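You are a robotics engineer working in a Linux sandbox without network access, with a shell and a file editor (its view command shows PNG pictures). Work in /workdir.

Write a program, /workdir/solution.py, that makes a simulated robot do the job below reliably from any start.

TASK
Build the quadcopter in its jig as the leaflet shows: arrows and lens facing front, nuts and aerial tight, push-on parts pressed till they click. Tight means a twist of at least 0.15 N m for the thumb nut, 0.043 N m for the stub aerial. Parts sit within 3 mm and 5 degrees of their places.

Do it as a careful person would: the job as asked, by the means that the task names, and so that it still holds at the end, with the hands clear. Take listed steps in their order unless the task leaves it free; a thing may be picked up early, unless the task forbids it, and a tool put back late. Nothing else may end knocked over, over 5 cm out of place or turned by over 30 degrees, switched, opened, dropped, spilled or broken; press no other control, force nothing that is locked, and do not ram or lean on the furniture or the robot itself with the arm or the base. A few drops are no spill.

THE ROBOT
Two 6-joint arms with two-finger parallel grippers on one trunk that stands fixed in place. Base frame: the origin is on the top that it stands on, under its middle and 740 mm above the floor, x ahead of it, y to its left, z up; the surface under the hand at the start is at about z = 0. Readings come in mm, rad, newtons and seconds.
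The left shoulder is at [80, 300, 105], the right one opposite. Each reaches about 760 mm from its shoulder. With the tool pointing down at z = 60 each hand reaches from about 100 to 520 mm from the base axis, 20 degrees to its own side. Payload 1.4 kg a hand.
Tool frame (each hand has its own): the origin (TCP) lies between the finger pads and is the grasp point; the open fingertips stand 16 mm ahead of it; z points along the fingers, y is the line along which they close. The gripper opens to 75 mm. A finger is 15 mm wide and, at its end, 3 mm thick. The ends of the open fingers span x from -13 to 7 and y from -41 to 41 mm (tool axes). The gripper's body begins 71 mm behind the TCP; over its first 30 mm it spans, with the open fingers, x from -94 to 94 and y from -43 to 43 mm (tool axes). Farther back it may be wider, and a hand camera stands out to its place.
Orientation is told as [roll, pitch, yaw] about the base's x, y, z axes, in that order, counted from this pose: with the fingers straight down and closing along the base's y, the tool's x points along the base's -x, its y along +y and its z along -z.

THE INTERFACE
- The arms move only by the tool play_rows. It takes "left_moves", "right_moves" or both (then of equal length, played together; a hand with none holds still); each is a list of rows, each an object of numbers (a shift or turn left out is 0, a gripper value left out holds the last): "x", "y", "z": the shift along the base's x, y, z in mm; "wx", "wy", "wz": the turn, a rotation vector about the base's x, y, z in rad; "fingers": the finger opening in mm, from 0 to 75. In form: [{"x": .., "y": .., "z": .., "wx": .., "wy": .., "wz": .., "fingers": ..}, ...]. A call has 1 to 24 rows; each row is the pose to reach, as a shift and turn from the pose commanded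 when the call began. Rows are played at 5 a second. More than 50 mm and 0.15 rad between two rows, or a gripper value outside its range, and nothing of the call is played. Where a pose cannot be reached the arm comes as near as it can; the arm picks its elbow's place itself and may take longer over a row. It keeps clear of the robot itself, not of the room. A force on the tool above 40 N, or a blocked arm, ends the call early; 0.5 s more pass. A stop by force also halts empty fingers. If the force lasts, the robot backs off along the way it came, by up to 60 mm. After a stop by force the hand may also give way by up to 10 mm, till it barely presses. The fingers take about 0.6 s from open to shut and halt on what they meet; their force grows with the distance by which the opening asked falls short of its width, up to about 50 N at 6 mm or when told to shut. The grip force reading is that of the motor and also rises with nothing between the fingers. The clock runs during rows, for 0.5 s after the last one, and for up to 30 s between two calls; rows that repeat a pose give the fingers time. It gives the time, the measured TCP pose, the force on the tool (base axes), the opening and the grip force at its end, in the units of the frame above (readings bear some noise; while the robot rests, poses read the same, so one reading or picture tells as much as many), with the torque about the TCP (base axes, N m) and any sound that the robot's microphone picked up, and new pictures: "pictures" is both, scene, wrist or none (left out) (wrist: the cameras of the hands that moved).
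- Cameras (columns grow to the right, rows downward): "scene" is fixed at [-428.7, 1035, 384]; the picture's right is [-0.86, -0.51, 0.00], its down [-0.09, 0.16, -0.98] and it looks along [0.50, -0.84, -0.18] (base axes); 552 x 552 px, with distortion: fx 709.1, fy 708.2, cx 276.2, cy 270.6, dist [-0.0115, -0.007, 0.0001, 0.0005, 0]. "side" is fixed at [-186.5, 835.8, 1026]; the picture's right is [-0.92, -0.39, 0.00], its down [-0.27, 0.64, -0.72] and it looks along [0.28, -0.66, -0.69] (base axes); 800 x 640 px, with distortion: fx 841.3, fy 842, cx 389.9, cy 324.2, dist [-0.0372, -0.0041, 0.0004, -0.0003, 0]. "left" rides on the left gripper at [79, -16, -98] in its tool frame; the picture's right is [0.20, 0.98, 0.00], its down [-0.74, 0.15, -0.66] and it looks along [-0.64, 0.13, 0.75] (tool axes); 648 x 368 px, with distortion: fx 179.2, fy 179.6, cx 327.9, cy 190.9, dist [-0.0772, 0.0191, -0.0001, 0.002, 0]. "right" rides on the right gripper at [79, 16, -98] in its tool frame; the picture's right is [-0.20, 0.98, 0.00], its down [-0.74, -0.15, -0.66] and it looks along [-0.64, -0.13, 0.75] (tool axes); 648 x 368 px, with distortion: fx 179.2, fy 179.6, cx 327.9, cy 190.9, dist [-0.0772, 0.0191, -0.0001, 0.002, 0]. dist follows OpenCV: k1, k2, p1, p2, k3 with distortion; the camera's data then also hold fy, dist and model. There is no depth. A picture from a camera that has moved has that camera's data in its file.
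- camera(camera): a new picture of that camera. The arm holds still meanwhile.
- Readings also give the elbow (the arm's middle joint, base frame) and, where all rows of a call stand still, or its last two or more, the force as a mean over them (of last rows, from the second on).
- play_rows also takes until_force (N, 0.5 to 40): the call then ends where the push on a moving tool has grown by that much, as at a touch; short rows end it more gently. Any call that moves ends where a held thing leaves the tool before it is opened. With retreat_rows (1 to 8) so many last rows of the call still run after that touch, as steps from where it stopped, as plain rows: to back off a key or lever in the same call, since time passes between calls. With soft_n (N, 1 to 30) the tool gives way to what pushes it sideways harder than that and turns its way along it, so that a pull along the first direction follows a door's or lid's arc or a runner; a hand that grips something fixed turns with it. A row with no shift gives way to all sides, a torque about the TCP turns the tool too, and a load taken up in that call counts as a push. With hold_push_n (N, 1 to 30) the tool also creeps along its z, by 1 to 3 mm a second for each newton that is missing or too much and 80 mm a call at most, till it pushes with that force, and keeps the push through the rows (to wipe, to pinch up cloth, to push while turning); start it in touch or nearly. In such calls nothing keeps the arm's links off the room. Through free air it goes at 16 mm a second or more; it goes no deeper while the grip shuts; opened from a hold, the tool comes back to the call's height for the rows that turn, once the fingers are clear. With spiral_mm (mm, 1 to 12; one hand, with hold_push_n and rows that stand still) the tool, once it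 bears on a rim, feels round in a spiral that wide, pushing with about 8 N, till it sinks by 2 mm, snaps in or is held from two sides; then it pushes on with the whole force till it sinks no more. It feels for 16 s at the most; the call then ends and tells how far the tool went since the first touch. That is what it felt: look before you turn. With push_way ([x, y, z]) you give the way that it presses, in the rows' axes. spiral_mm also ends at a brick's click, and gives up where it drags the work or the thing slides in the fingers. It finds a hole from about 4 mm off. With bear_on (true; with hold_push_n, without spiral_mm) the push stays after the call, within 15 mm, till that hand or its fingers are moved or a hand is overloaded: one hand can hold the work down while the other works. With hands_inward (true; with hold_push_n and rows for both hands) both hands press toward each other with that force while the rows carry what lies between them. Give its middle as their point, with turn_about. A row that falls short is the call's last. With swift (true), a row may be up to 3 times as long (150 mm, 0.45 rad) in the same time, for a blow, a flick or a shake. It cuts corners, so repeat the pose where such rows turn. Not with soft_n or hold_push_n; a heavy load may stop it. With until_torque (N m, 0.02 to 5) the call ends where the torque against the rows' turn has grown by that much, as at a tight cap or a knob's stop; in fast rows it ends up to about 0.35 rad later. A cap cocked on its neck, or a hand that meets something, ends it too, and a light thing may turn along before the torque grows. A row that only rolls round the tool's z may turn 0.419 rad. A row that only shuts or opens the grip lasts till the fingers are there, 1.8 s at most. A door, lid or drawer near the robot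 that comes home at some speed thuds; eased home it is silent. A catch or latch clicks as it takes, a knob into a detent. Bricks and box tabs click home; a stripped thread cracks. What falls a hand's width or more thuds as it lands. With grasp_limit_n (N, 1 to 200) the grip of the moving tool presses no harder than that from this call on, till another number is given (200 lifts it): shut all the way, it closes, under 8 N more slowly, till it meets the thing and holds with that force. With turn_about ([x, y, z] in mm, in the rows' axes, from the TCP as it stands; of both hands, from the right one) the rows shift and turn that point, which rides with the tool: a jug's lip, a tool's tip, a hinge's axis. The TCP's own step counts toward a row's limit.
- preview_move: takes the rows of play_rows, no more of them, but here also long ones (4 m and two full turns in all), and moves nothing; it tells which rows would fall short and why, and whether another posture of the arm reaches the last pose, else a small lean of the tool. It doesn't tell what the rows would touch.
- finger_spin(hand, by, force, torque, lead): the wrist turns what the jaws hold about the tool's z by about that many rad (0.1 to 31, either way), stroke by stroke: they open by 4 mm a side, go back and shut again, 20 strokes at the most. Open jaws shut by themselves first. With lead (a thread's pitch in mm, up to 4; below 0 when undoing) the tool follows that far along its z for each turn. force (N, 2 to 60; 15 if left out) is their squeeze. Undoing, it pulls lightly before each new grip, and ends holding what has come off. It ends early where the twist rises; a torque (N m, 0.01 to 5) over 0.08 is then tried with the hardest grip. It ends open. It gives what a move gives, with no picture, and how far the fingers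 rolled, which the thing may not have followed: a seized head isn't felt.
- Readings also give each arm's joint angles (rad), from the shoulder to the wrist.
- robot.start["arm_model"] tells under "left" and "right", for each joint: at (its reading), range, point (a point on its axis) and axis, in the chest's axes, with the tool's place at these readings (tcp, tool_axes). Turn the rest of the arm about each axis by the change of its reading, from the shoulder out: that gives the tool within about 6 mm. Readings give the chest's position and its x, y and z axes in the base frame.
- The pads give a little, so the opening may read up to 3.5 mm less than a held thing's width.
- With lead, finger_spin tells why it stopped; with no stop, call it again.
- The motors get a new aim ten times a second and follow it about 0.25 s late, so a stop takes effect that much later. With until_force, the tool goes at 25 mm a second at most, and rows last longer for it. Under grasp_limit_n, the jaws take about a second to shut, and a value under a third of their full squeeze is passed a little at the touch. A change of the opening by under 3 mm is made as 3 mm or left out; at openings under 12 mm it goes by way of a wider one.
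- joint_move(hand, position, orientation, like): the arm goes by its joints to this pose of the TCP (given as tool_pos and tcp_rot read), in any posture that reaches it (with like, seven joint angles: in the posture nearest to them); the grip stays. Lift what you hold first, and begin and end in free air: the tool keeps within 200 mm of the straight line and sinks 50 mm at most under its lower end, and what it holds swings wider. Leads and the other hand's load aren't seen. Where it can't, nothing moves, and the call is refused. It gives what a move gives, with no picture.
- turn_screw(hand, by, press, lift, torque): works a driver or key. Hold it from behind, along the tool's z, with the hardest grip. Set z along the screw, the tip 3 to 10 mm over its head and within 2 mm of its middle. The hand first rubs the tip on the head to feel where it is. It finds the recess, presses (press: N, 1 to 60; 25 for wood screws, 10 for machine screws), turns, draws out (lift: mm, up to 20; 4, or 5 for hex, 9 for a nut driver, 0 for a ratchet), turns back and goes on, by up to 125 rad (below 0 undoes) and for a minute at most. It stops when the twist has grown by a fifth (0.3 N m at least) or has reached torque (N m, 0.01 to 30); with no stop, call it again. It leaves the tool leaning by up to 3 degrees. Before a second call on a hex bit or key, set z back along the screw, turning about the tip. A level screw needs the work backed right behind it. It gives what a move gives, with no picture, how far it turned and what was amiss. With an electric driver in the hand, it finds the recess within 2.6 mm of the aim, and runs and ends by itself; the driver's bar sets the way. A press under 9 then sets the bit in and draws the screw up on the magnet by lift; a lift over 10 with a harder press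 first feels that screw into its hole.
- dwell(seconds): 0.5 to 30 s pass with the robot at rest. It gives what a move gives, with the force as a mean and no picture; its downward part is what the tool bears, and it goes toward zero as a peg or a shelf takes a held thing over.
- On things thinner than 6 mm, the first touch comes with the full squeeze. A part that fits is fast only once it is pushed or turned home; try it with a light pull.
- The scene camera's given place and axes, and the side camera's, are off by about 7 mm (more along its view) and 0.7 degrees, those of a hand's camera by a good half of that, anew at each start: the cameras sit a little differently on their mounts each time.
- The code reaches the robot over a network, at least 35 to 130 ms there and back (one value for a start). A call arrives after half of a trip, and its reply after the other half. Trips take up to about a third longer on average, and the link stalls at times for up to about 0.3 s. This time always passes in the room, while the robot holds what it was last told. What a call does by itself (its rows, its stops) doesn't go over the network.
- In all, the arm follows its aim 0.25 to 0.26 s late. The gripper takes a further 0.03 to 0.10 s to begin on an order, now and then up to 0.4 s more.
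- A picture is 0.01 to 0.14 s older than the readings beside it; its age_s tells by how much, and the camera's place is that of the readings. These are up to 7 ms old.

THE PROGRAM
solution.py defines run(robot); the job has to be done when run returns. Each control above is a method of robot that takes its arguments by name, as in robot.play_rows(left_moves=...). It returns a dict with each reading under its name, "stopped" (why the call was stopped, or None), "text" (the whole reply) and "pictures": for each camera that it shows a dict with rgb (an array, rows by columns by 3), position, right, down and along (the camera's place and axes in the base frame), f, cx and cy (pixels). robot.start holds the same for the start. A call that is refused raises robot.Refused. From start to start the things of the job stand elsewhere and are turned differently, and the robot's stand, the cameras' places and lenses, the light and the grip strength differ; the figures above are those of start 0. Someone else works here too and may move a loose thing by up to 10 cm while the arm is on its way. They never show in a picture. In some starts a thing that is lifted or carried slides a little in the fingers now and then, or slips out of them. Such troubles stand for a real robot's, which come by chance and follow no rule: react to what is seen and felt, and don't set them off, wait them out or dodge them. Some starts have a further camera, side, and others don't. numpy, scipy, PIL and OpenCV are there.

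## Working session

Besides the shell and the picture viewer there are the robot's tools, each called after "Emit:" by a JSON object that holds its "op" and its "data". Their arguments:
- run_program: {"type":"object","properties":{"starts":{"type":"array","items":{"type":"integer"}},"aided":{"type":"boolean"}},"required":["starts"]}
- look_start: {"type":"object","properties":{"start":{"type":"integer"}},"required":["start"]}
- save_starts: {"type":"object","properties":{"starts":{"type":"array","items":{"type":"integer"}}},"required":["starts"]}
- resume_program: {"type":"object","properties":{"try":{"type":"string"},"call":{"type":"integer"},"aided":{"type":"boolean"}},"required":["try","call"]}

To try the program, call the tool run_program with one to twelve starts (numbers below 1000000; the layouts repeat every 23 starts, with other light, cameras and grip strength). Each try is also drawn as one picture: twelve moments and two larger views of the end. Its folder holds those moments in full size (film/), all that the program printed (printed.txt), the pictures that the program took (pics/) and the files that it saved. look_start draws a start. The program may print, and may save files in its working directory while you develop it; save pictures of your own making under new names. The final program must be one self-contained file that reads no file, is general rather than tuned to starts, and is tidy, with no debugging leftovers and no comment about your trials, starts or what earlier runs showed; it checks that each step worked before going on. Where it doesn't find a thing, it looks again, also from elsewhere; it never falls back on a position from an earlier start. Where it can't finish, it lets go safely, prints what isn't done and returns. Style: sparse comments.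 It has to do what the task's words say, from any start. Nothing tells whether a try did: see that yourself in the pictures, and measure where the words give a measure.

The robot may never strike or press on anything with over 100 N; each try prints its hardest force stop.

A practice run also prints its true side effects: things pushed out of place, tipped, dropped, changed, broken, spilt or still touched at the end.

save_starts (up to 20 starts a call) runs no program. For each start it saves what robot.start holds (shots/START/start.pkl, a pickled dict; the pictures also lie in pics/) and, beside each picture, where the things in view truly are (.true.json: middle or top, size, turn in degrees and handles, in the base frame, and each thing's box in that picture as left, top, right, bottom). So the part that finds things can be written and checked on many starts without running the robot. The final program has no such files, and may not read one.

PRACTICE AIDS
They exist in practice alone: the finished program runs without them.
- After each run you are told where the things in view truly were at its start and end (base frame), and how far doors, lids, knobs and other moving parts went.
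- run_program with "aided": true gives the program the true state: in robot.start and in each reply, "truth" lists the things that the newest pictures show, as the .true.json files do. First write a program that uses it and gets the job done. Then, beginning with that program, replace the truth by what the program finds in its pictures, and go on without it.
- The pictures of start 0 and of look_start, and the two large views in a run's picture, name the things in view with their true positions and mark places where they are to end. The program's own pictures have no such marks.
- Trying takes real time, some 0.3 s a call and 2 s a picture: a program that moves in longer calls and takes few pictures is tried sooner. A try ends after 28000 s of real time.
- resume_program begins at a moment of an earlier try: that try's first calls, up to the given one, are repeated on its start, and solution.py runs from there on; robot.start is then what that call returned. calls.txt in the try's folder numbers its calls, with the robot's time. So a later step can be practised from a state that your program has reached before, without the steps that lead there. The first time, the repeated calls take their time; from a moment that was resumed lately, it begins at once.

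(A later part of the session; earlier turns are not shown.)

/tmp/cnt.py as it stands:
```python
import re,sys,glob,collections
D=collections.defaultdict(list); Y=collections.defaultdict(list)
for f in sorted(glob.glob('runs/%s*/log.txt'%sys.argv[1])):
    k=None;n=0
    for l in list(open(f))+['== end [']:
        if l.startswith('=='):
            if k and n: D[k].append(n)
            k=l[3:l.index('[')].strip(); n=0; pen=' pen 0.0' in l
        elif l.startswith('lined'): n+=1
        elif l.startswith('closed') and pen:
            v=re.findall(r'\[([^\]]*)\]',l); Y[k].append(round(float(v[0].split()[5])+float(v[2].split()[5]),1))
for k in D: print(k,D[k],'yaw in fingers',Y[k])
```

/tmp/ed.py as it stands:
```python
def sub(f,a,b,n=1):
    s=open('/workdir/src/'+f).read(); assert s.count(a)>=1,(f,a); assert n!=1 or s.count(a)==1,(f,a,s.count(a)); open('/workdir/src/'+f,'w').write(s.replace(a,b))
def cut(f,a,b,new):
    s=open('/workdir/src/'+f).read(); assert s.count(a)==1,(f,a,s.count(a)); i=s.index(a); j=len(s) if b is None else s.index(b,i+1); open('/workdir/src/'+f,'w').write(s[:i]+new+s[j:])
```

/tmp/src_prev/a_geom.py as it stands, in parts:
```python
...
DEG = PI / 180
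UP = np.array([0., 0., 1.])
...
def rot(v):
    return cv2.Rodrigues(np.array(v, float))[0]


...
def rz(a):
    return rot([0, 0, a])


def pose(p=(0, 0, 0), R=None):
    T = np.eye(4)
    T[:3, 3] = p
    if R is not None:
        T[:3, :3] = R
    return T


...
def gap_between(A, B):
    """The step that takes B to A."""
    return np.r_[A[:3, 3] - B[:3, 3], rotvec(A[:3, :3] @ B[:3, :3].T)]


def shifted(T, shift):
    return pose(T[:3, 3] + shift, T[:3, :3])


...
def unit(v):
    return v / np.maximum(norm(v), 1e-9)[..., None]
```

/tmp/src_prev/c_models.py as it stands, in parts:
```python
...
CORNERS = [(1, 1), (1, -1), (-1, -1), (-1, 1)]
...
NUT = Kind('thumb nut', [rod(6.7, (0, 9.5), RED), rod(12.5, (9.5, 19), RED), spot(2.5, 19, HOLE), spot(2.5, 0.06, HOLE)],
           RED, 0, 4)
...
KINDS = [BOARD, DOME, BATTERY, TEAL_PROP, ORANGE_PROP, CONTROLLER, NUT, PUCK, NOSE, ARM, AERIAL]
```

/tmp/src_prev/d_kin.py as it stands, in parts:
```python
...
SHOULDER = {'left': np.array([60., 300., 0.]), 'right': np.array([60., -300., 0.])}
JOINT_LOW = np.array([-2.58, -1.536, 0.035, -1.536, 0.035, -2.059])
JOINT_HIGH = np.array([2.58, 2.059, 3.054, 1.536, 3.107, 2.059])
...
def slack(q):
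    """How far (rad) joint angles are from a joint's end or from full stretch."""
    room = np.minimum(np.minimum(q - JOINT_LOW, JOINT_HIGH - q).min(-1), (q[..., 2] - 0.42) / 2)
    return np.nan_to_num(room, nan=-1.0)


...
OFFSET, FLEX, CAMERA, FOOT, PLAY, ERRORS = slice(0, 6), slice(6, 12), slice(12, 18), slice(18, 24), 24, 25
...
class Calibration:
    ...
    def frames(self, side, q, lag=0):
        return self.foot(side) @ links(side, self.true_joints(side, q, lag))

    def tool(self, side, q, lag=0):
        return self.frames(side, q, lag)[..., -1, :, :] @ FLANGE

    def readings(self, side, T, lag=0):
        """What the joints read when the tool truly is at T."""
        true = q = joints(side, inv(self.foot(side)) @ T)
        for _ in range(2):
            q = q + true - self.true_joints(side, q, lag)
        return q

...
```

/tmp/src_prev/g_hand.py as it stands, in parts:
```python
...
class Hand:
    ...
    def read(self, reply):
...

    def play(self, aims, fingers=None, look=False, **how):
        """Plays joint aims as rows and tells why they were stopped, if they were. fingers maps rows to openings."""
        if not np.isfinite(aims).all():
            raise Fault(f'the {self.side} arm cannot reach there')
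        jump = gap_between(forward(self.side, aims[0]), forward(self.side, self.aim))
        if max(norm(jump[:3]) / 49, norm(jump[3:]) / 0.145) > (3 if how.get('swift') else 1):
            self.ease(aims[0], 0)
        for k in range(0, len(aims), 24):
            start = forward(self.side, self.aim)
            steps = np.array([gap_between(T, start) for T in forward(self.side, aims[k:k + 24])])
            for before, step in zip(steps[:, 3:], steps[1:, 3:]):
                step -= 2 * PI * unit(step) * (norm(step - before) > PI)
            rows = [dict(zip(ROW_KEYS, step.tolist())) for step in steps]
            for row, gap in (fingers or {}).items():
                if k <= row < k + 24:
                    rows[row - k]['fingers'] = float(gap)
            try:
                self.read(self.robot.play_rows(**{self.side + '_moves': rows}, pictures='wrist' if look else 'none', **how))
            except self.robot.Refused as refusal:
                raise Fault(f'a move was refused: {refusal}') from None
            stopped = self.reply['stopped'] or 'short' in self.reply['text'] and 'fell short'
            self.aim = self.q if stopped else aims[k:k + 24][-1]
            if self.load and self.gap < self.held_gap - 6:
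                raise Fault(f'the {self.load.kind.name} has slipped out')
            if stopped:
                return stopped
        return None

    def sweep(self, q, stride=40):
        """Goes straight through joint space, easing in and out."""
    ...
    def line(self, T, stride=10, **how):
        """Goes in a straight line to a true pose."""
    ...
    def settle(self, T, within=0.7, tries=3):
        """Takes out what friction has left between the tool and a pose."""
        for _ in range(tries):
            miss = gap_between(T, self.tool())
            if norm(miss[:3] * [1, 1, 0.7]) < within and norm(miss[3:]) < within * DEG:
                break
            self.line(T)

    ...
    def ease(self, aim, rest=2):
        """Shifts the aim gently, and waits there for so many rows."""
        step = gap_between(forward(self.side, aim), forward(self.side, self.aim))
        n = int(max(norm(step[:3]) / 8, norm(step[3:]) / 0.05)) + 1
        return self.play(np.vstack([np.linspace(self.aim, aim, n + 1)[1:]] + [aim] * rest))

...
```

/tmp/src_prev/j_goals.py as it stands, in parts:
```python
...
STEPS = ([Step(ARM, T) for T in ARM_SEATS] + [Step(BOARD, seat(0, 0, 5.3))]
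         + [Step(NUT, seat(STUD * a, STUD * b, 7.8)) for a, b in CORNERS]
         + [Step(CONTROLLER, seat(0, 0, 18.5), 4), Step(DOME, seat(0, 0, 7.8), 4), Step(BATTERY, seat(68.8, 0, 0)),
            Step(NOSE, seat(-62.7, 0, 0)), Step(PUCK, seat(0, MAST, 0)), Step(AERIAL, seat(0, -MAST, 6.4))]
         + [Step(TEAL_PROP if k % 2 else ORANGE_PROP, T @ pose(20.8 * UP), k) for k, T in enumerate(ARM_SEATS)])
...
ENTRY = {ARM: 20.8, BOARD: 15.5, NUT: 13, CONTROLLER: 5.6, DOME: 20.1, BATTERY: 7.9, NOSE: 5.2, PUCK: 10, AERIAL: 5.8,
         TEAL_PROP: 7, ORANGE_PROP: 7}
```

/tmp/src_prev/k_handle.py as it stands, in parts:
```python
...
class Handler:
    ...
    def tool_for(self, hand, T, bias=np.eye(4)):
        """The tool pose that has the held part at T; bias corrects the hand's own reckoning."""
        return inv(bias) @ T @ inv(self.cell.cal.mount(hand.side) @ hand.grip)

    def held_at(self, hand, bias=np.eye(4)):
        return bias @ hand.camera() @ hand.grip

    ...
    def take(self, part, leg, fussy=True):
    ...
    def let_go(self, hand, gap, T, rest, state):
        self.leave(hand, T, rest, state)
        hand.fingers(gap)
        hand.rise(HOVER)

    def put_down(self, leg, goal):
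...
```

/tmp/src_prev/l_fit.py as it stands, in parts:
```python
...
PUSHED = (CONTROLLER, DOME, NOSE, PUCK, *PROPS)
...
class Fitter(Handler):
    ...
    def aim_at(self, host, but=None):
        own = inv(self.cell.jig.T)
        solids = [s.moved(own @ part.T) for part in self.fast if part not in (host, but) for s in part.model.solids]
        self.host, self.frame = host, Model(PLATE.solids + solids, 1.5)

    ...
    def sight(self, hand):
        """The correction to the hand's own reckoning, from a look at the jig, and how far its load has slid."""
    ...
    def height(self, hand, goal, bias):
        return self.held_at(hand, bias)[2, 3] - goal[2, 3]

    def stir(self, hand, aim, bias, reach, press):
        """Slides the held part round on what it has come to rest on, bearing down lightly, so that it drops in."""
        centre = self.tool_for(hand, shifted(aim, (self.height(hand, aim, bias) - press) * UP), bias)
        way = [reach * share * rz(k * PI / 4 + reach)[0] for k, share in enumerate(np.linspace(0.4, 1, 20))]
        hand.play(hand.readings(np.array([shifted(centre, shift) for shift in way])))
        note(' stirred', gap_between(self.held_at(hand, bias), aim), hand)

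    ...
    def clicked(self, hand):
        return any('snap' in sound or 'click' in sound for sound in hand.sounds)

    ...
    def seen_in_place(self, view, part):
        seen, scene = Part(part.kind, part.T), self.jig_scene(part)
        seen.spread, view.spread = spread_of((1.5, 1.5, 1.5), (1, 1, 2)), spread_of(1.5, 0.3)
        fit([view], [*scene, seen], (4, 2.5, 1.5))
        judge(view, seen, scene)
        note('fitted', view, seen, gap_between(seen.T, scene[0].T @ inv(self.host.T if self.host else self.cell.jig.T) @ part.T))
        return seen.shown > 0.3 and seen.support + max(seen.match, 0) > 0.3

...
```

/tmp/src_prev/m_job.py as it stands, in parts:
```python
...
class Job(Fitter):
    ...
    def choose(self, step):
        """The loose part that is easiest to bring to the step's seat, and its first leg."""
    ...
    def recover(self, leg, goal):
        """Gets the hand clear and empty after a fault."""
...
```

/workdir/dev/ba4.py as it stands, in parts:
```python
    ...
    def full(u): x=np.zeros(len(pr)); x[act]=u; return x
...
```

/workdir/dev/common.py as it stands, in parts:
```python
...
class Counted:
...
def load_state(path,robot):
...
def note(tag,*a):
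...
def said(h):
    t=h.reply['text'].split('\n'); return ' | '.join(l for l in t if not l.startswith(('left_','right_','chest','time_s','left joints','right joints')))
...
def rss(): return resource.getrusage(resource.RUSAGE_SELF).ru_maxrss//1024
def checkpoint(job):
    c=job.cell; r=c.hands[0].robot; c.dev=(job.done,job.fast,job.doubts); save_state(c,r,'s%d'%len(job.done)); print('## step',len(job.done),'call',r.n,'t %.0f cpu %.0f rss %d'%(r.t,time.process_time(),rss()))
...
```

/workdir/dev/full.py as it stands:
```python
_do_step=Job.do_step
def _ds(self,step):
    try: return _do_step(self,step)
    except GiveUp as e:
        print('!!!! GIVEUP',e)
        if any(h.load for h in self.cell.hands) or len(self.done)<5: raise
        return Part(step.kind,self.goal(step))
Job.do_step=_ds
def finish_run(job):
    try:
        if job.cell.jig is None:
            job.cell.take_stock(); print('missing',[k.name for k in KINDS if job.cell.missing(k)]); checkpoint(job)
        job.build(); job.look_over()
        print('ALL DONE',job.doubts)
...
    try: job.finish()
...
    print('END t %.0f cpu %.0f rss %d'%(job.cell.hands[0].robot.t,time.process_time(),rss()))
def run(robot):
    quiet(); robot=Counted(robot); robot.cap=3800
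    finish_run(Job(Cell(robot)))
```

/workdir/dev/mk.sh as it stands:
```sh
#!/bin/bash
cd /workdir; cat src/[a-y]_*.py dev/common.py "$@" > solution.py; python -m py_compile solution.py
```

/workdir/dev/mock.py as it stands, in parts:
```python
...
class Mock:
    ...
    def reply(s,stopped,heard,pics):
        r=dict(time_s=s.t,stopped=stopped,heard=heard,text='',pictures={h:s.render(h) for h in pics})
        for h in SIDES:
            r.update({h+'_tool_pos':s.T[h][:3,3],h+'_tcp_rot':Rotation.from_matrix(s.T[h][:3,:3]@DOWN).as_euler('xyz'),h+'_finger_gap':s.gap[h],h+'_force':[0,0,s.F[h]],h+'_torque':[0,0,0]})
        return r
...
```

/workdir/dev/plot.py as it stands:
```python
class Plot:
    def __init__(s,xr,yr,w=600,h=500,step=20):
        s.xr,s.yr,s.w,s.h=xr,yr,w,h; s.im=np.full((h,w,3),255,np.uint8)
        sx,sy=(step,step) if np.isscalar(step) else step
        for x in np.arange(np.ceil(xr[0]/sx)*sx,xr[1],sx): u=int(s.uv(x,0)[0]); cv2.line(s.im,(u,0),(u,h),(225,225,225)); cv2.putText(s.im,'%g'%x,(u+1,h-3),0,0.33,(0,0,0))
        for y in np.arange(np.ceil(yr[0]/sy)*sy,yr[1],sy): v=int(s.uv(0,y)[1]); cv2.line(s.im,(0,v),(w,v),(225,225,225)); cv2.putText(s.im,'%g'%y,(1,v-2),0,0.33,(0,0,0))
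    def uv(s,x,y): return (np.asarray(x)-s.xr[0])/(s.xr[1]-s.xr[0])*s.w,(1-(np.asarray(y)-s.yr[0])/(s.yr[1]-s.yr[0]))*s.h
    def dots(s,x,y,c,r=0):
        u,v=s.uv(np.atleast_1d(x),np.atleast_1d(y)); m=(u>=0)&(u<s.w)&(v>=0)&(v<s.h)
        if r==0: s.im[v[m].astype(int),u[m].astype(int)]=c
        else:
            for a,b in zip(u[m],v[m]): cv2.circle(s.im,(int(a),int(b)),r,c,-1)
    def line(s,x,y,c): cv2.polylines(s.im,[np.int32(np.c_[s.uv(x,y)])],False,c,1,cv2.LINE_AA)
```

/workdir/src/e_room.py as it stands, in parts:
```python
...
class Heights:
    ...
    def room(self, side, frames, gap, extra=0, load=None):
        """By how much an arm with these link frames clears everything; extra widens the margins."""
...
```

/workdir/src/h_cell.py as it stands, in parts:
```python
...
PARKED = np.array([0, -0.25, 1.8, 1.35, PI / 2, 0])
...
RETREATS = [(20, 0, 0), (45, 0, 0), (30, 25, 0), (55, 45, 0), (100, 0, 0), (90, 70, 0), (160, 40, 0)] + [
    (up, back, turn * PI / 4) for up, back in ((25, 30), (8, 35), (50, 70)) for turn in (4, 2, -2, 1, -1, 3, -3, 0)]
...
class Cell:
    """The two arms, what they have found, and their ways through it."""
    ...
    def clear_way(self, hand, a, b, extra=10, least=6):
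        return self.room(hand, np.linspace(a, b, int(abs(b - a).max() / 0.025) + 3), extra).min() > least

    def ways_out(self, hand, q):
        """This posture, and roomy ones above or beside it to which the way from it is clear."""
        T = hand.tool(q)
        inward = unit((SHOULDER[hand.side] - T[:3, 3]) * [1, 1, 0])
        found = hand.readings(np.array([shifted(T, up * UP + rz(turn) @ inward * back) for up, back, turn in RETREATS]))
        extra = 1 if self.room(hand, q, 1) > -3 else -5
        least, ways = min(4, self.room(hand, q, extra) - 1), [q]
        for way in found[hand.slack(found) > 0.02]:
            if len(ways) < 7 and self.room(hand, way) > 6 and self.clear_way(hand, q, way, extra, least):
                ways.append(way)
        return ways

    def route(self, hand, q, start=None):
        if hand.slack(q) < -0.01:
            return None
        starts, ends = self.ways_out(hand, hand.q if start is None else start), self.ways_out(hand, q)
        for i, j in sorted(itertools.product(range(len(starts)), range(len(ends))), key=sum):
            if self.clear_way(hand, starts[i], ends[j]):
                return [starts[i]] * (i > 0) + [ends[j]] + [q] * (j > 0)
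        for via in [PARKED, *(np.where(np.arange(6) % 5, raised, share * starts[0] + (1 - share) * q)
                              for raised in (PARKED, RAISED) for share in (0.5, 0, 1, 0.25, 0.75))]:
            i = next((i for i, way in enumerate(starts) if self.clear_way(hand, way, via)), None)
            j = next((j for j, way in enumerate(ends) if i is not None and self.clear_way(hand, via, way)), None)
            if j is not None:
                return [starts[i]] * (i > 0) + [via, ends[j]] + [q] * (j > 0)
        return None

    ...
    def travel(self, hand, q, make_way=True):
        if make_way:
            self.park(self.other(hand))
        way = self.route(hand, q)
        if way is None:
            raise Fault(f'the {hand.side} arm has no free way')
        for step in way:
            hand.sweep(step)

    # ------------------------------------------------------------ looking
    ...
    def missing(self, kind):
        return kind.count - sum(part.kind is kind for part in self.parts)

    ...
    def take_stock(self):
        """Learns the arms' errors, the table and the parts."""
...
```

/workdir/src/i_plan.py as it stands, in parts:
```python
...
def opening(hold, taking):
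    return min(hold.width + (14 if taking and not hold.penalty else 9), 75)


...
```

```bash
cd /workdir && grep "## step \(15\|7\) " /tmp/m2.txt; n=$(grep "## step 15 " /tmp/m2.txt | awk '{print $5}'); cat > /tmp/d.py <<EOF
exec(open('dev/lib.py').read())
c=load_state('/tmp/mock/ck_${n}_s15.pkl',None); h=c.hands[0]; print(h.q,h.gap,h.tool()[:3,3],h.tool()[:3,2],h.slack(h.q),[c.room(h,h.q,e) for e in (-5,1,10)],c.jig.T[:3,3])
T=h.tool(); inward = unit((SHOULDER[h.side] - T[:3, 3]) * [1, 1, 0])
found = h.readings(np.array([shifted(T, up * UP + rz(turn) @ inward * back) for up, back, turn in RETREATS]))
for r,q in list(zip(RETREATS,found))[:14]: print(np.round(r,1),q,round(float(h.slack(q)),3),c.room(h,q).round(1) if np.isfinite(q).all() else None)
EOF
python /tmp/d.py; F='^\(jig\|held\|hover\|closed\|lined\|lowered\| stroke\|goal\|fitted\|down\|left\|measured\| push\|##\|Trying\)'; grep -v "$F" /tmp/m1.txt | cut -c1-130 | sed -n 12,34p
```

```text
## step 7 call 402 t 907 cpu 91 rss 278
## step 15 call 850 t 1767 cpu 151 rss 278
[-0.83  0.82  0.77  1.47  1.3  -1.46] 55.7 [372.01 -38.1   89.15] [ 0.24  0.19 -0.95] -0.00896597119524854 [np.float64(7.7676095777521255), np.float64(-1.666455043658516), np.float64(-5.305640368581706)] [371.06  20.82   0.  ]
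[20  0  0] [-0.83  0.87  0.6   1.59  1.3  -1.45] -0.132 14.7
[45  0  0] [nan nan nan nan nan nan] -1.02 None
[30 25  0] [-0.83  0.7   0.86  1.5   1.3  -1.45] -0.04 24.7
[55 45  0] [-0.83  0.62  0.89  1.55  1.3  -1.45] -0.09 50.4
[100   0   0] [nan nan nan nan nan nan] -1.02 None
[90 70  0] [-0.83  0.54  0.86  1.65  1.3  -1.45] -0.192 87.8
[160  40   0] [nan nan nan nan nan nan] -1.02 None
[25.  30.   3.1] [nan nan nan nan nan nan] -1.02 None
[25.  30.   1.6] [-0.89  0.93  0.47  1.69  1.3  -1.52] -0.228 40.7
[25.  30.  -1.6] [-0.76  0.88  0.56  1.61  1.3  -1.39] -0.143 19.7
[25.  30.   0.8] [-0.88  0.72  0.84  1.52  1.3  -1.51] -0.055 22.2
[25.  30.  -0.8] [-0.78  0.71  0.87  1.47  1.3  -1.4 ] -0.012 19.7
[25.  30.   2.4] [nan nan nan nan nan nan] -1.02 None
[25.  30.  -2.4] [nan nan nan nan nan nan] -1.02 None
== thumb nut [260. 487.] left last cost 2.6 pen 0.0 tilt 0/0 t 657.8000000000168
== thumb nut [334. 500.] left last cost 2.7 pen 0.0 tilt 0/0 t 806.000000000044
== flight controller [203.  18.] left last cost 0.6 pen 0.0 tilt 0/0 t 957.4000000000714
== dome cover [ 285. -363.] right last cost 2.8 pen 0.0 tilt 18/18 t 996.4000000000767
== battery [164. 400.] left last cost 0.9 pen 0.0 tilt 9/9 t 1037.4000000000817
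   FAULT ('the right arm has no free way',) travel:119 < park:112 < look_at:145 < take:43 < do_step:49
== battery [164. 400.] left last cost 0.9 pen 0.0 tilt 9/9 t 1037.4000000000817
   FAULT ('the right arm has no free way',) travel:119 < park:112 < look_at:145 < take:43 < do_step:49
== battery [164. 400.] left last cost 2.2 pen 0.0 tilt 18/18 t 1037.4000000000817
   FAULT ('the right arm has no free way',) travel:119 < park:112 < look_at:145 < take:43 < do_step:49
== battery [164. 400.] left last cost 4.5 pen 0.0 tilt 27/27 t 1037.4000000000817
   FAULT ('the right arm has no free way',) travel:119 < park:112 < look_at:145 < take:43 < do_step:49
== battery [164. 400.] left last cost 5.2 pen 0.0 tilt 27/27 t 1037.4000000000817
   FAULT ('the right arm has no free way',) travel:119 < park:112 < look_at:145 < take:43 < do_step:49
== battery [164. 400.] left via cost 5.3 pen 0.0 tilt 9/9 t 1037.4000000000817
   FAULT ('the right arm has no free way',) travel:119 < park:112 < look_at:145 < take:43 < do_step:49
== battery [164. 400.] left via cost 5.3 pen 0.0 tilt 9/9 t 1037.4000000000817
   FAULT ('the right arm has no free way',) travel:119 < park:112 < look_at:145 < take:43 < do_step:49
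== battery [164. 400.] left via cost 5.9 pen 0.0 tilt 18/18 t 1037.4000000000817
   FAULT ('the right arm has no free way',) travel:119 < park:112 < look_at:145 < take:43 < do_step:49
== battery [164. 400.] left via cost 6.9 pen 0.0 tilt 27/27 t 1037.4000000000817
   FAULT ('the right arm has no free way',) travel:119 < park:112 < look_at:145 < take:43 < do_step:49
== battery [164. 400.] left via cost 6.9 pen 0.0 tilt 27/27 t 1037.4000000000817
```

```bash
cd /workdir && cat > /tmp/e.py <<'EOF'
exec(open('/tmp/ed.py').read())
cut('h_cell.py',"    def ways_out(self","    def route(self",'''    def retreats(self, hand, q):
        """Postures above or beside this one: with the tool kept as it is where that can be, or lifted from the shoulder."""
        T = hand.tool(q)
        inward = unit((SHOULDER[hand.side] - T[:3, 3]) * [1, 1, 0])
        found = hand.readings(np.array([shifted(T, up * UP + rz(turn) @ inward * back) for up, back, turn in RETREATS]))
        found = np.r_[found[np.isfinite(found).all(1)], q + LIFTS]
        return hand.within_range(found[np.argsort(hand.slack(found) < 0.02, kind='stable')])

    def ways_out(self, hand, q):
        """This posture, and roomy ones near it to which the way from it is clear."""
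        extra = 1 if self.room(hand, q, 1) > -3 else -5
        least, ways = min(4, self.room(hand, q, extra) - 1), [q]
        for way in self.retreats(hand, q):
            if len(ways) < 7 and self.room(hand, way) > 6 and self.clear_way(hand, q, way, extra, least):
                ways.append(way)
        return ways

    def work_free(self, hand):
        """Moves a hand that has no clear way out to where it has more room."""
        found = self.retreats(hand, hand.q)
        ways = np.array([np.linspace(hand.q, way, 9)[1:] for way in found])
        hand.sweep(found[(np.minimum(self.room(hand, ways, -5), 5).sum(1) + np.minimum(self.room(hand, found), 10)).argmax()], 15)

''')
sub('h_cell.py',"""        way = self.route(hand, q)
        if way is None:
            raise""","""        way = self.route(hand, q)
        if way is None and self.route(hand, PARKED) is None:
            self.work_free(hand)
            way = self.route(hand, q)
        if way is None:
            raise""")
sub('h_cell.py',"SIGHT = ","LIFTS = np.array([(0, -lift, bend, 0, 0, 0) for lift, bend in ((0.06, 0), (0.15, 0.05), (0.3, 0.15), (0.1, -0.15))])\nSIGHT = ")
sub('g_hand.py',"""    def play(self, aims""","""    def within_range(self, q):
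        offset = self.cal.errors[self.side][OFFSET]
        return np.clip(q, JOINT_LOW + np.maximum(0.02 - offset, 0) + 0.03, JOINT_HIGH - np.maximum(0.02 + offset, 0) - 0.03)

    def play(self, aims""")
sub('h_cell.py',"""        if hand.slack(q) < -0.01:
            return None""","""        if hand.slack(q) < -0.02:
            return None""")
sub('../dev/full.py',"len(self.done)<5: raise","len(self.done)<5 or 'MOCK' in os.environ: raise")
EOF
python /tmp/e.py; cat > /tmp/mk2.sh <<'EOF'
#!/bin/bash
cd /workdir; export MOCK=1
(timeout 570 python -u dev/mock.py $1 $2 $3 > /tmp/m1.txt 2>&1 & timeout 570 python -u dev/mock.py $4 $5 $6 > /tmp/m2.txt 2>&1; wait)
for f in /tmp/m1.txt /tmp/m2.txt; do echo "--- $f"; grep -v '^\(jig\|held\|hover\|closed\|lined\|lowered\| stroke\|goal\|fitted\|down\|left\|measured\| push\|##\|Trying\|==\|rss\)' $f | cut -c1-150 | uniq -c | head -${N:-30}; done
EOF
chmod +x /tmp/mk2.sh; /tmp/mk2.sh 2 0 0 12 1 0.12
```

```text
--- /tmp/m1.txt
      1 missing []
      1    FAULT ('the fingers have shut on 36 mm, which is not the power board',) take:59 < do_step:49 < _ds:3 < build:92 < finish_run:13
      1    FAULT ('the right arm has no free way',) travel:134 < take:48 < do_step:49 < _ds:3 < build:92
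      1 ALL DONE ['a motor arm cannot be seen in its place']
      1 END t 1601 cpu 200 rss 287
      1 unseated [] unclicked []
--- /tmp/m2.txt
      1 missing []
      1    FAULT ('the fingers have shut on 36 mm, which is not the power board',) take:59 < do_step:49 < _ds:3 < build:92 < finish_run:13
      2 MOCK moved nose camera
      1    FAULT ('the nose camera is not where it was',) take:54 < do_step:49 < _ds:3 < build:92 < finish_run:13
      1 MOCK moved positioning puck
      1    FAULT ('the positioning puck is not where it was',) take:54 < do_step:49 < _ds:3 < build:92 < finish_run:13
      1    FAULT ('the left arm has no free way',) travel:134 < take:48 < do_step:49 < _ds:3 < build:92
      1 ALL DONE []
      1 END t 2081 cpu 213 rss 290
      1 unseated [] unclicked []
```

```bash
cd /workdir && python /tmp/cnt.py 034 | cut -c1-220; grep "fitted" /tmp/m1.txt | tail -24 | cut -c1-110
```

```text
motor arm [1, 1, 1, 2, 1, 2, 1, 1, 1, 1, 1, 1, 1, 3, 1, 1, 14, 1, 1, 1, 2, 1, 1, 1] yaw in fingers [-0.7, -0.2, 0.2, 0.1, 0.5, 0.0, 1.1, 0.3, 0.4, 0.0, 0.5, 0.0, -0.4, 0.0, 0.2, 0.0, 0.2, -0.2, 0.2, 0.4, 0.3, -0.3, 0.4, 
power board [2, 1, 1, 1, 2, 1] yaw in fingers [0.4, 0.1, -0.1, 0.1, 0.0, -0.5]
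thumb nut [1, 1, 1, 1, 2, 4, 1, 1, 4, 1, 6, 8, 1, 3, 3, 1, 1] yaw in fingers [0.1, -0.3, 0.0, 0.4, 0.2, -0.2, -0.4, 0.0, -0.1, -0.1, -0.1, 0.0, -0.2, 0.1, -0.1, -0.1, -0.1, -0.2, 0.0, 0.1, 0.0, -0.6, -0.2]
flight controller [3, 1, 1, 1, 3] yaw in fingers [-0.2, 0.2, -0.2, 0.2, -0.1, -0.7, -0.3]
dome cover [1, 14, 14, 14, 14, 14, 14, 14, 14, 14, 14, 14, 14, 1, 1, 1] yaw in fingers [0.0, 0.6, 0.1, -1.4, -1.5, -0.3, -0.0, -0.4, -0.1, 0.0, 1.8, 0.7, 1.0, -0.4, -1.3, 2.6, -0.7, -0.8, 0.5]
battery [2, 14, 2, 1, 1] yaw in fingers [0.2, -0.3, -0.1, 0.1, -0.3, 0.2, 0.1, 1.2, 0.2, 0.0, -0.2, 0.2, 0.1, 0.3, 0.3, -0.2, 0.1, 0.1, -0.1, 0.0, -0.1, -0.1]
nose camera [14, 14, 5, 14, 1, 11, 7, 14, 2] yaw in fingers [-1.4, 0.4, 0.2, -1.1, -1.0, -0.7, 0.7, -0.4, -1.9, 1.1]
positioning puck [1, 14, 14, 14, 14, 1, 1, 1, 1] yaw in fingers [-1.8, 0.3, -0.1, 5.5, 0.1, 0.2, 0.0, -0.2, -0.1, -0.5, 0.2, -0.7, 0.3, 0.0, 0.2]
stub aerial [1, 14, 2, 1, 1] yaw in fingers [-0.1, -0.8, -0.4, -1.1, 0.0, -0.1, 0.1, -0.2, 0.0, 0.0]
orange propeller [1, 1, 1, 4, 5, 1, 1, 2, 1] yaw in fingers [0.1, 0.1, -0.4, 0.2, -0.5, 0.0, 0.1, 0.2, -0.4, -0.3, -0.2, -0.3]
teal propeller [1, 1, 6, 1, 3, 1, 1, 14, 4, 1, 4] yaw in fingers [0.1, -0.3, 0.8, 0.1, -0.6, -0.4, 0.1, 0.4, -0.3, -0.1, -0.3, -0.3, -0.5]
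fitted #155 sup 0.82 ext 144 match 0.31 shown 0.25 [-0.2 -0.2  0.  -0.   0.  -0.2]
fitted #156 sup 0.84 ext 126 match 0.37 shown 0.25 [-0.1  0.  -0.  -0.   0.   0.1]
fitted #157 sup 0.85 ext 75 match 0.48 shown 0.14 [-0.3  0.2 -0.1 -0.1 -0.1  0.3]
fitted #158 sup 0.90 ext 249 match 0.53 shown 0.30 [ 0.1 -0.1  0.2 -0.1  0.  -0.2]
fitted #159 sup 0.90 ext 513 match 0.71 shown 0.35 [ 0.   0.   0.1  0.1 -0.2 -0. ]
fitted #160 sup 0.95 ext 164 match 0.86 shown 1.00 [ 0.1  0.  -0.   0.   0.   0. ]
fitted #161 sup 0.92 ext 134 match 0.84 shown 1.00 [ 0.  -0.2 -0.1 -0.  -0.1 -0. ]
fitted #162 sup 0.85 ext 125 match 0.81 shown 0.89 [-0.1 -0.1 -0.1 -0.1  0.   0. ]
fitted #163 sup 0.97 ext 150 match 0.86 shown 1.00 [ 0.   0.1 -0.   0.  -0.   0. ]
fitted #164 sup 0.98 ext 174 match 0.97 shown 1.00 [ 0.2 -0.1 -0.3 -0.1 -0.1  0. ]
fitted #165 sup 0.94 ext 215 match 0.83 shown 0.96 [ 0.1  0.  -0.1 -0.   0.1  0.1]
fitted #166 sup 0.88 ext 81 match 0.79 shown 1.00 [ 0.1  0.3 -0.1 -0.1  0.   0.4]
fitted #167 sup 0.76 ext 56 match 0.95 shown 1.00 [-0.2  0.4  0.  -0.2  0.1  0. ]
fitted #168 sup 0.93 ext 87 match 0.73 shown 0.97 [ 0.1 -0.1  0.   0.1 -0.1  0. ]
fitted #169 sup 0.96 ext 79 match 0.30 shown 0.33 [-0.  -0.2 -0.  -0.  -0.  -0.1]
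fitted #170 sup 0.97 ext 129 match 0.87 shown 1.00 [ 0.  -0.1 -0.1  0.1  0.1 -0.2]
fitted #171 sup 0.00 ext 0 match 0.00 shown 0.00 [ 0.  -0.1  0.  -0.   0.   0. ]
fitted #172 sup 0.98 ext 301 match 0.93 shown 1.00 [-0.1 -0.   0.   0.1 -0.1 -0. ]
fitted #173 sup 0.92 ext 379 match 0.56 shown 0.61 [-0.2 -0.1 -0.   0.   0.   0.2]
fitted #174 sup 0.73 ext 83 match 0.21 shown 0.20 [-0.3  0.1 -0.3 -0.  -0.   0. ]
fitted #175 sup 0.78 ext 238 match 0.42 shown 0.52 [-0.1 -0.  -0.   0.1 -0.  -0. ]
fitted #176 sup 0.97 ext 110 match 0.85 shown 0.90 [-0.1 -0.1 -0.1  0.  -0.1 -0.1]
fitted #177 sup 0.84 ext 126 match 0.41 shown 0.26 [-0.2  0.1 -0.   0.   0.   0.2]
fitted #178 sup 0.72 ext 60 match 0.33 shown 0.16 [ 0.1  0.1 -0.2 -0.   0.  -0. ]
```

```bash
cd /workdir && python - <<'EOF'
exec(open('/tmp/ed.py').read())
sub('l_fit.py',"return seen.shown > 0.3 and seen.support","return seen.shown > 0.15 and seen.extent > 40 and seen.support")
EOF
cat > dev/e16.py <<'EOF'
def get(job,step):
    goal=job.goal(step); job.aim_at(None)
    for _ in range(5):
        part,leg=job.choose(step); print('==',step.kind.name,leg.hand.side,leg.last,round(leg.cost,1))
        try:
            job.take(part,leg)
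            if leg.last: return leg
            job.put_down(leg,goal)
        except Fault as f: print('fault',f); job.recover(leg,goal)
def tilt_in(job,hand,aim,bias,kind,half,th=14*DEG):
    entry=ENTRY[kind]
    def at(s,t,inset,z):
        c=np.r_[np.multiply(s,half),0]; w=np.r_[s,0]
        return job.tool_for(hand,aim@pose(c-inset*w+z*UP,rot(t*unit(np.cross(UP,w))))@pose(-c),bias)
    def merit(s):
        q=hand.readings(np.array([at(s,th,2,entry+3),at(s,th,0,entry-2)]))
        return -9 if not np.isfinite(q).all() else min(hand.slack(q).min(),0.2)+min(job.cell.heights.room(hand.side,hand.frames(q[1]),hand.gap,-1),0)
    s=max(CORNERS,key=merit); print(' corner',s,round(merit(s),2))
    hand.line(at(s,th,2,entry+3)); hand.settle(at(s,th,2,entry+3),0.8,2)
    for a in ((th,2,entry-2.2),(th,-3,entry-2.2),(0,-3,entry-3.5)):
        hand.line(at(s,*a),2); note(' tilt',gap_between(hand.tool(),at(s,*a)),hand)
def trials(job,leg,methods,rng):
    hand,goal=leg.hand,leg.target; kind=hand.load.kind; entry=ENTRY[kind]; hand.sounds=[]
    CURRENT[:]=kind.name,goal[:3,3]
    rest=1.2*(kind in PUSHED); low,high=(entry-5.5,entry-2.5) if kind is NUT else (rest-3,min(rest+2.2,(rest+entry)/2-0.2))
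    job.cell.travel(hand,hand.readings(job.tool_for(hand,shifted(goal,(entry+9)*UP)))); bias,slid=job.sight(hand)
    for i,m in enumerate(methods):
        off=1.3*rz(rng.uniform(0,7))[0]*(m!='plain'); aim=shifted(goal,off); above=shifted(aim,(entry+2.5)*UP)
        hand.line(job.tool_for(hand,above,bias)); hand.settle(job.tool_for(hand,above,bias),1.2,1)
        if i%3==0: bias,slid=job.sight(hand)
        if m=='tilt': tilt_in(job,hand,aim,bias,kind,(9.9,10.95))
        else: hand.settle(job.tool_for(hand,above,bias),0.5,3)
        hand.line(job.tool_for(hand,shifted(aim,low*UP),bias),2); g0=gap_between(job.held_at(hand,bias),goal); note('lowered',g0,hand); res='direct' if g0[2]<high else 'no'
        if res=='no' and m not in ('tilt','plain'):
            if m=='spiral':
                hand.play(np.array([hand.aim]*3),hold_push_n=8,spiral_mm=4,push_way=[0,0,-1]); note(' spiral',gap_between(job.held_at(hand,bias),goal),hand,said(hand),hand.reply['time_s'])
                hand.aim=hand.q; hand.ease(hand.aim); note(' rest',gap_between(job.held_at(hand,bias),goal),hand)
            else:
                job.stir(hand,aim,bias,*m); hand.line(job.tool_for(hand,shifted(aim,low*UP),bias),2)
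            note('lowered',gap_between(job.held_at(hand,bias),goal),hand); res='yes' if job.height(hand,goal,bias)<high else 'no'
        print('RES',kind.name,str(m).replace(' ',''),res,off.round(1),'t',hand.reply['time_s'])
        if job.clicked(hand): print('CLICKED'); break
        if i==len(methods)-1 and m=='spiral': break
        hand.line(shifted(hand.tool(),(entry+2.5-job.height(hand,goal,bias))*UP),4)
    job.let_go(hand,opening(leg.hold,False),goal,0,'fitted')
def run(robot):
    quiet(); robot=Counted(robot); robot.cap=900; c=Cell(robot); job=Job(c)
    try:
        c.take_stock(); print('missing',[k.name for k in KINDS if c.missing(k)]); checkpoint(job)
        rng=np.random.default_rng(int(abs(c.jig.T[0,3])*100))
        A=[(4,2),(6,2),(7,4),'tilt']
        for step,methods in ((STEPS[12],['plain']+A+['plain']+A+['tilt',(5,1),'spiral','spiral','spiral']),(STEPS[5],['plain']+[(4,2),(6,2),(7,4),(5,1)]*2+['spiral'])):
            try: trials(job,get(job,step),methods,rng)
            except Fault:
                traceback.print_exc(file=sys.stdout)
                for h in c.hands:
                    if h.load: job.let_go(h,45,job.goal(step),0,'fitted')
    except BaseException: traceback.print_exc(file=sys.stdout)
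    print('END t %.0f cpu %.0f rss %d'%(robot.t,time.process_time(),rss()))
EOF
dev/mk.sh dev/e16.py && cat > /tmp/me.py <<'EOF'
exec(open('dev/mock.py').read().split("if __name__")[0]); exec(open('dev/e16.py').read())
quiet=lambda:None
m=Mock(9,0,0); os.chdir('/tmp/mock'); run(m)
EOF
python /tmp/me.py 2>&1 | grep -v "^jig\|^held\|^lowered" | tail -32 | cut -c1-120
```

```text
RES nose camera plain direct [ 0. -0.  0.] t 201.99999999999824
RES nose camera (4,2) direct [-0.3 -1.3  0. ] t 207.79999999999808
RES nose camera (6,2) direct [1.2 0.6 0. ] t 214.3999999999979
RES nose camera (7,4) direct [-1.3  0.   0. ] t 220.19999999999774
 corner (1, 1) 0.2
 tilt [-0.1 -0.  -0.8  0.1  0.1  0.1] gap 20.8 F [0 0 0]
 tilt [ 1.3  1.5  0.3  0.2 -0.1  0. ] gap 20.8 F [0 0 0]
 tilt [ 0.5  0.4  1.5  0.  -0.4  0.1] gap 20.8 F [0 0 0]
RES nose camera tilt direct [0.9 0.9 0. ] t 231.99999999999739
 corner (1, 1) 0.2
 tilt [-0.1 -0.  -0.8  0.1  0.1  0.1] gap 20.8 F [0 0 0]
 tilt [ 1.3  1.5  0.3  0.2 -0.1  0. ] gap 20.8 F [0 0 0]
 tilt [ 0.5  0.4  1.5  0.  -0.4  0.1] gap 20.8 F [0 0 0]
RES nose camera tilt direct [-0.9  0.9  0. ] t 242.19999999999706
RES nose camera (5,1) direct [ 0.6 -1.1  0. ] t 248.1999999999969
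RES nose camera spiral direct [ 0.9 -0.9  0. ] t 255.1999999999967
RES nose camera spiral direct [-0.9  0.9  0. ] t 261.9999999999967
RES nose camera spiral direct [ 1.3 -0.3  0. ] t 267.9999999999967
== thumb nut left True 3.1
hover #14 sup 0.97 ext 164 match 0.85 shown 1.00 [ 0.   0.1  0.   0.  -0.   0. ] gap 39.0 F [0 0 0]
closed #15 sup 0.96 ext 149 match 0.88 shown 0.99 [ 0.1  0.   0.  -0.   0.   0.2] gap 23.8 F [0 0 0] [ 0.3  0.2 -0.2  0.
RES thumb nut plain direct [-0. -0.  0.] t 298.99999999999636
RES thumb nut (4,2) direct [ 1.3 -0.1  0. ] t 305.5999999999964
RES thumb nut (6,2) direct [0.3 1.3 0. ] t 312.1999999999964
RES thumb nut (7,4) direct [-1.1 -0.8  0. ] t 318.79999999999643
RES thumb nut (5,1) direct [ 0.4 -1.3  0. ] t 324.59999999999644
RES thumb nut (4,2) direct [-1.1 -0.6  0. ] t 330.39999999999645
RES thumb nut (6,2) direct [ 1.1 -0.7  0. ] t 337.5999999999965
RES thumb nut (7,4) direct [-1.2 -0.4  0. ] t 343.1999999999965
RES thumb nut (5,1) direct [-0.9  1.   0. ] t 349.59999999999656
RES thumb nut spiral direct [-1.2  0.5  0. ] t 356.1999999999966
END t 359 cpu 68 rss 277
```

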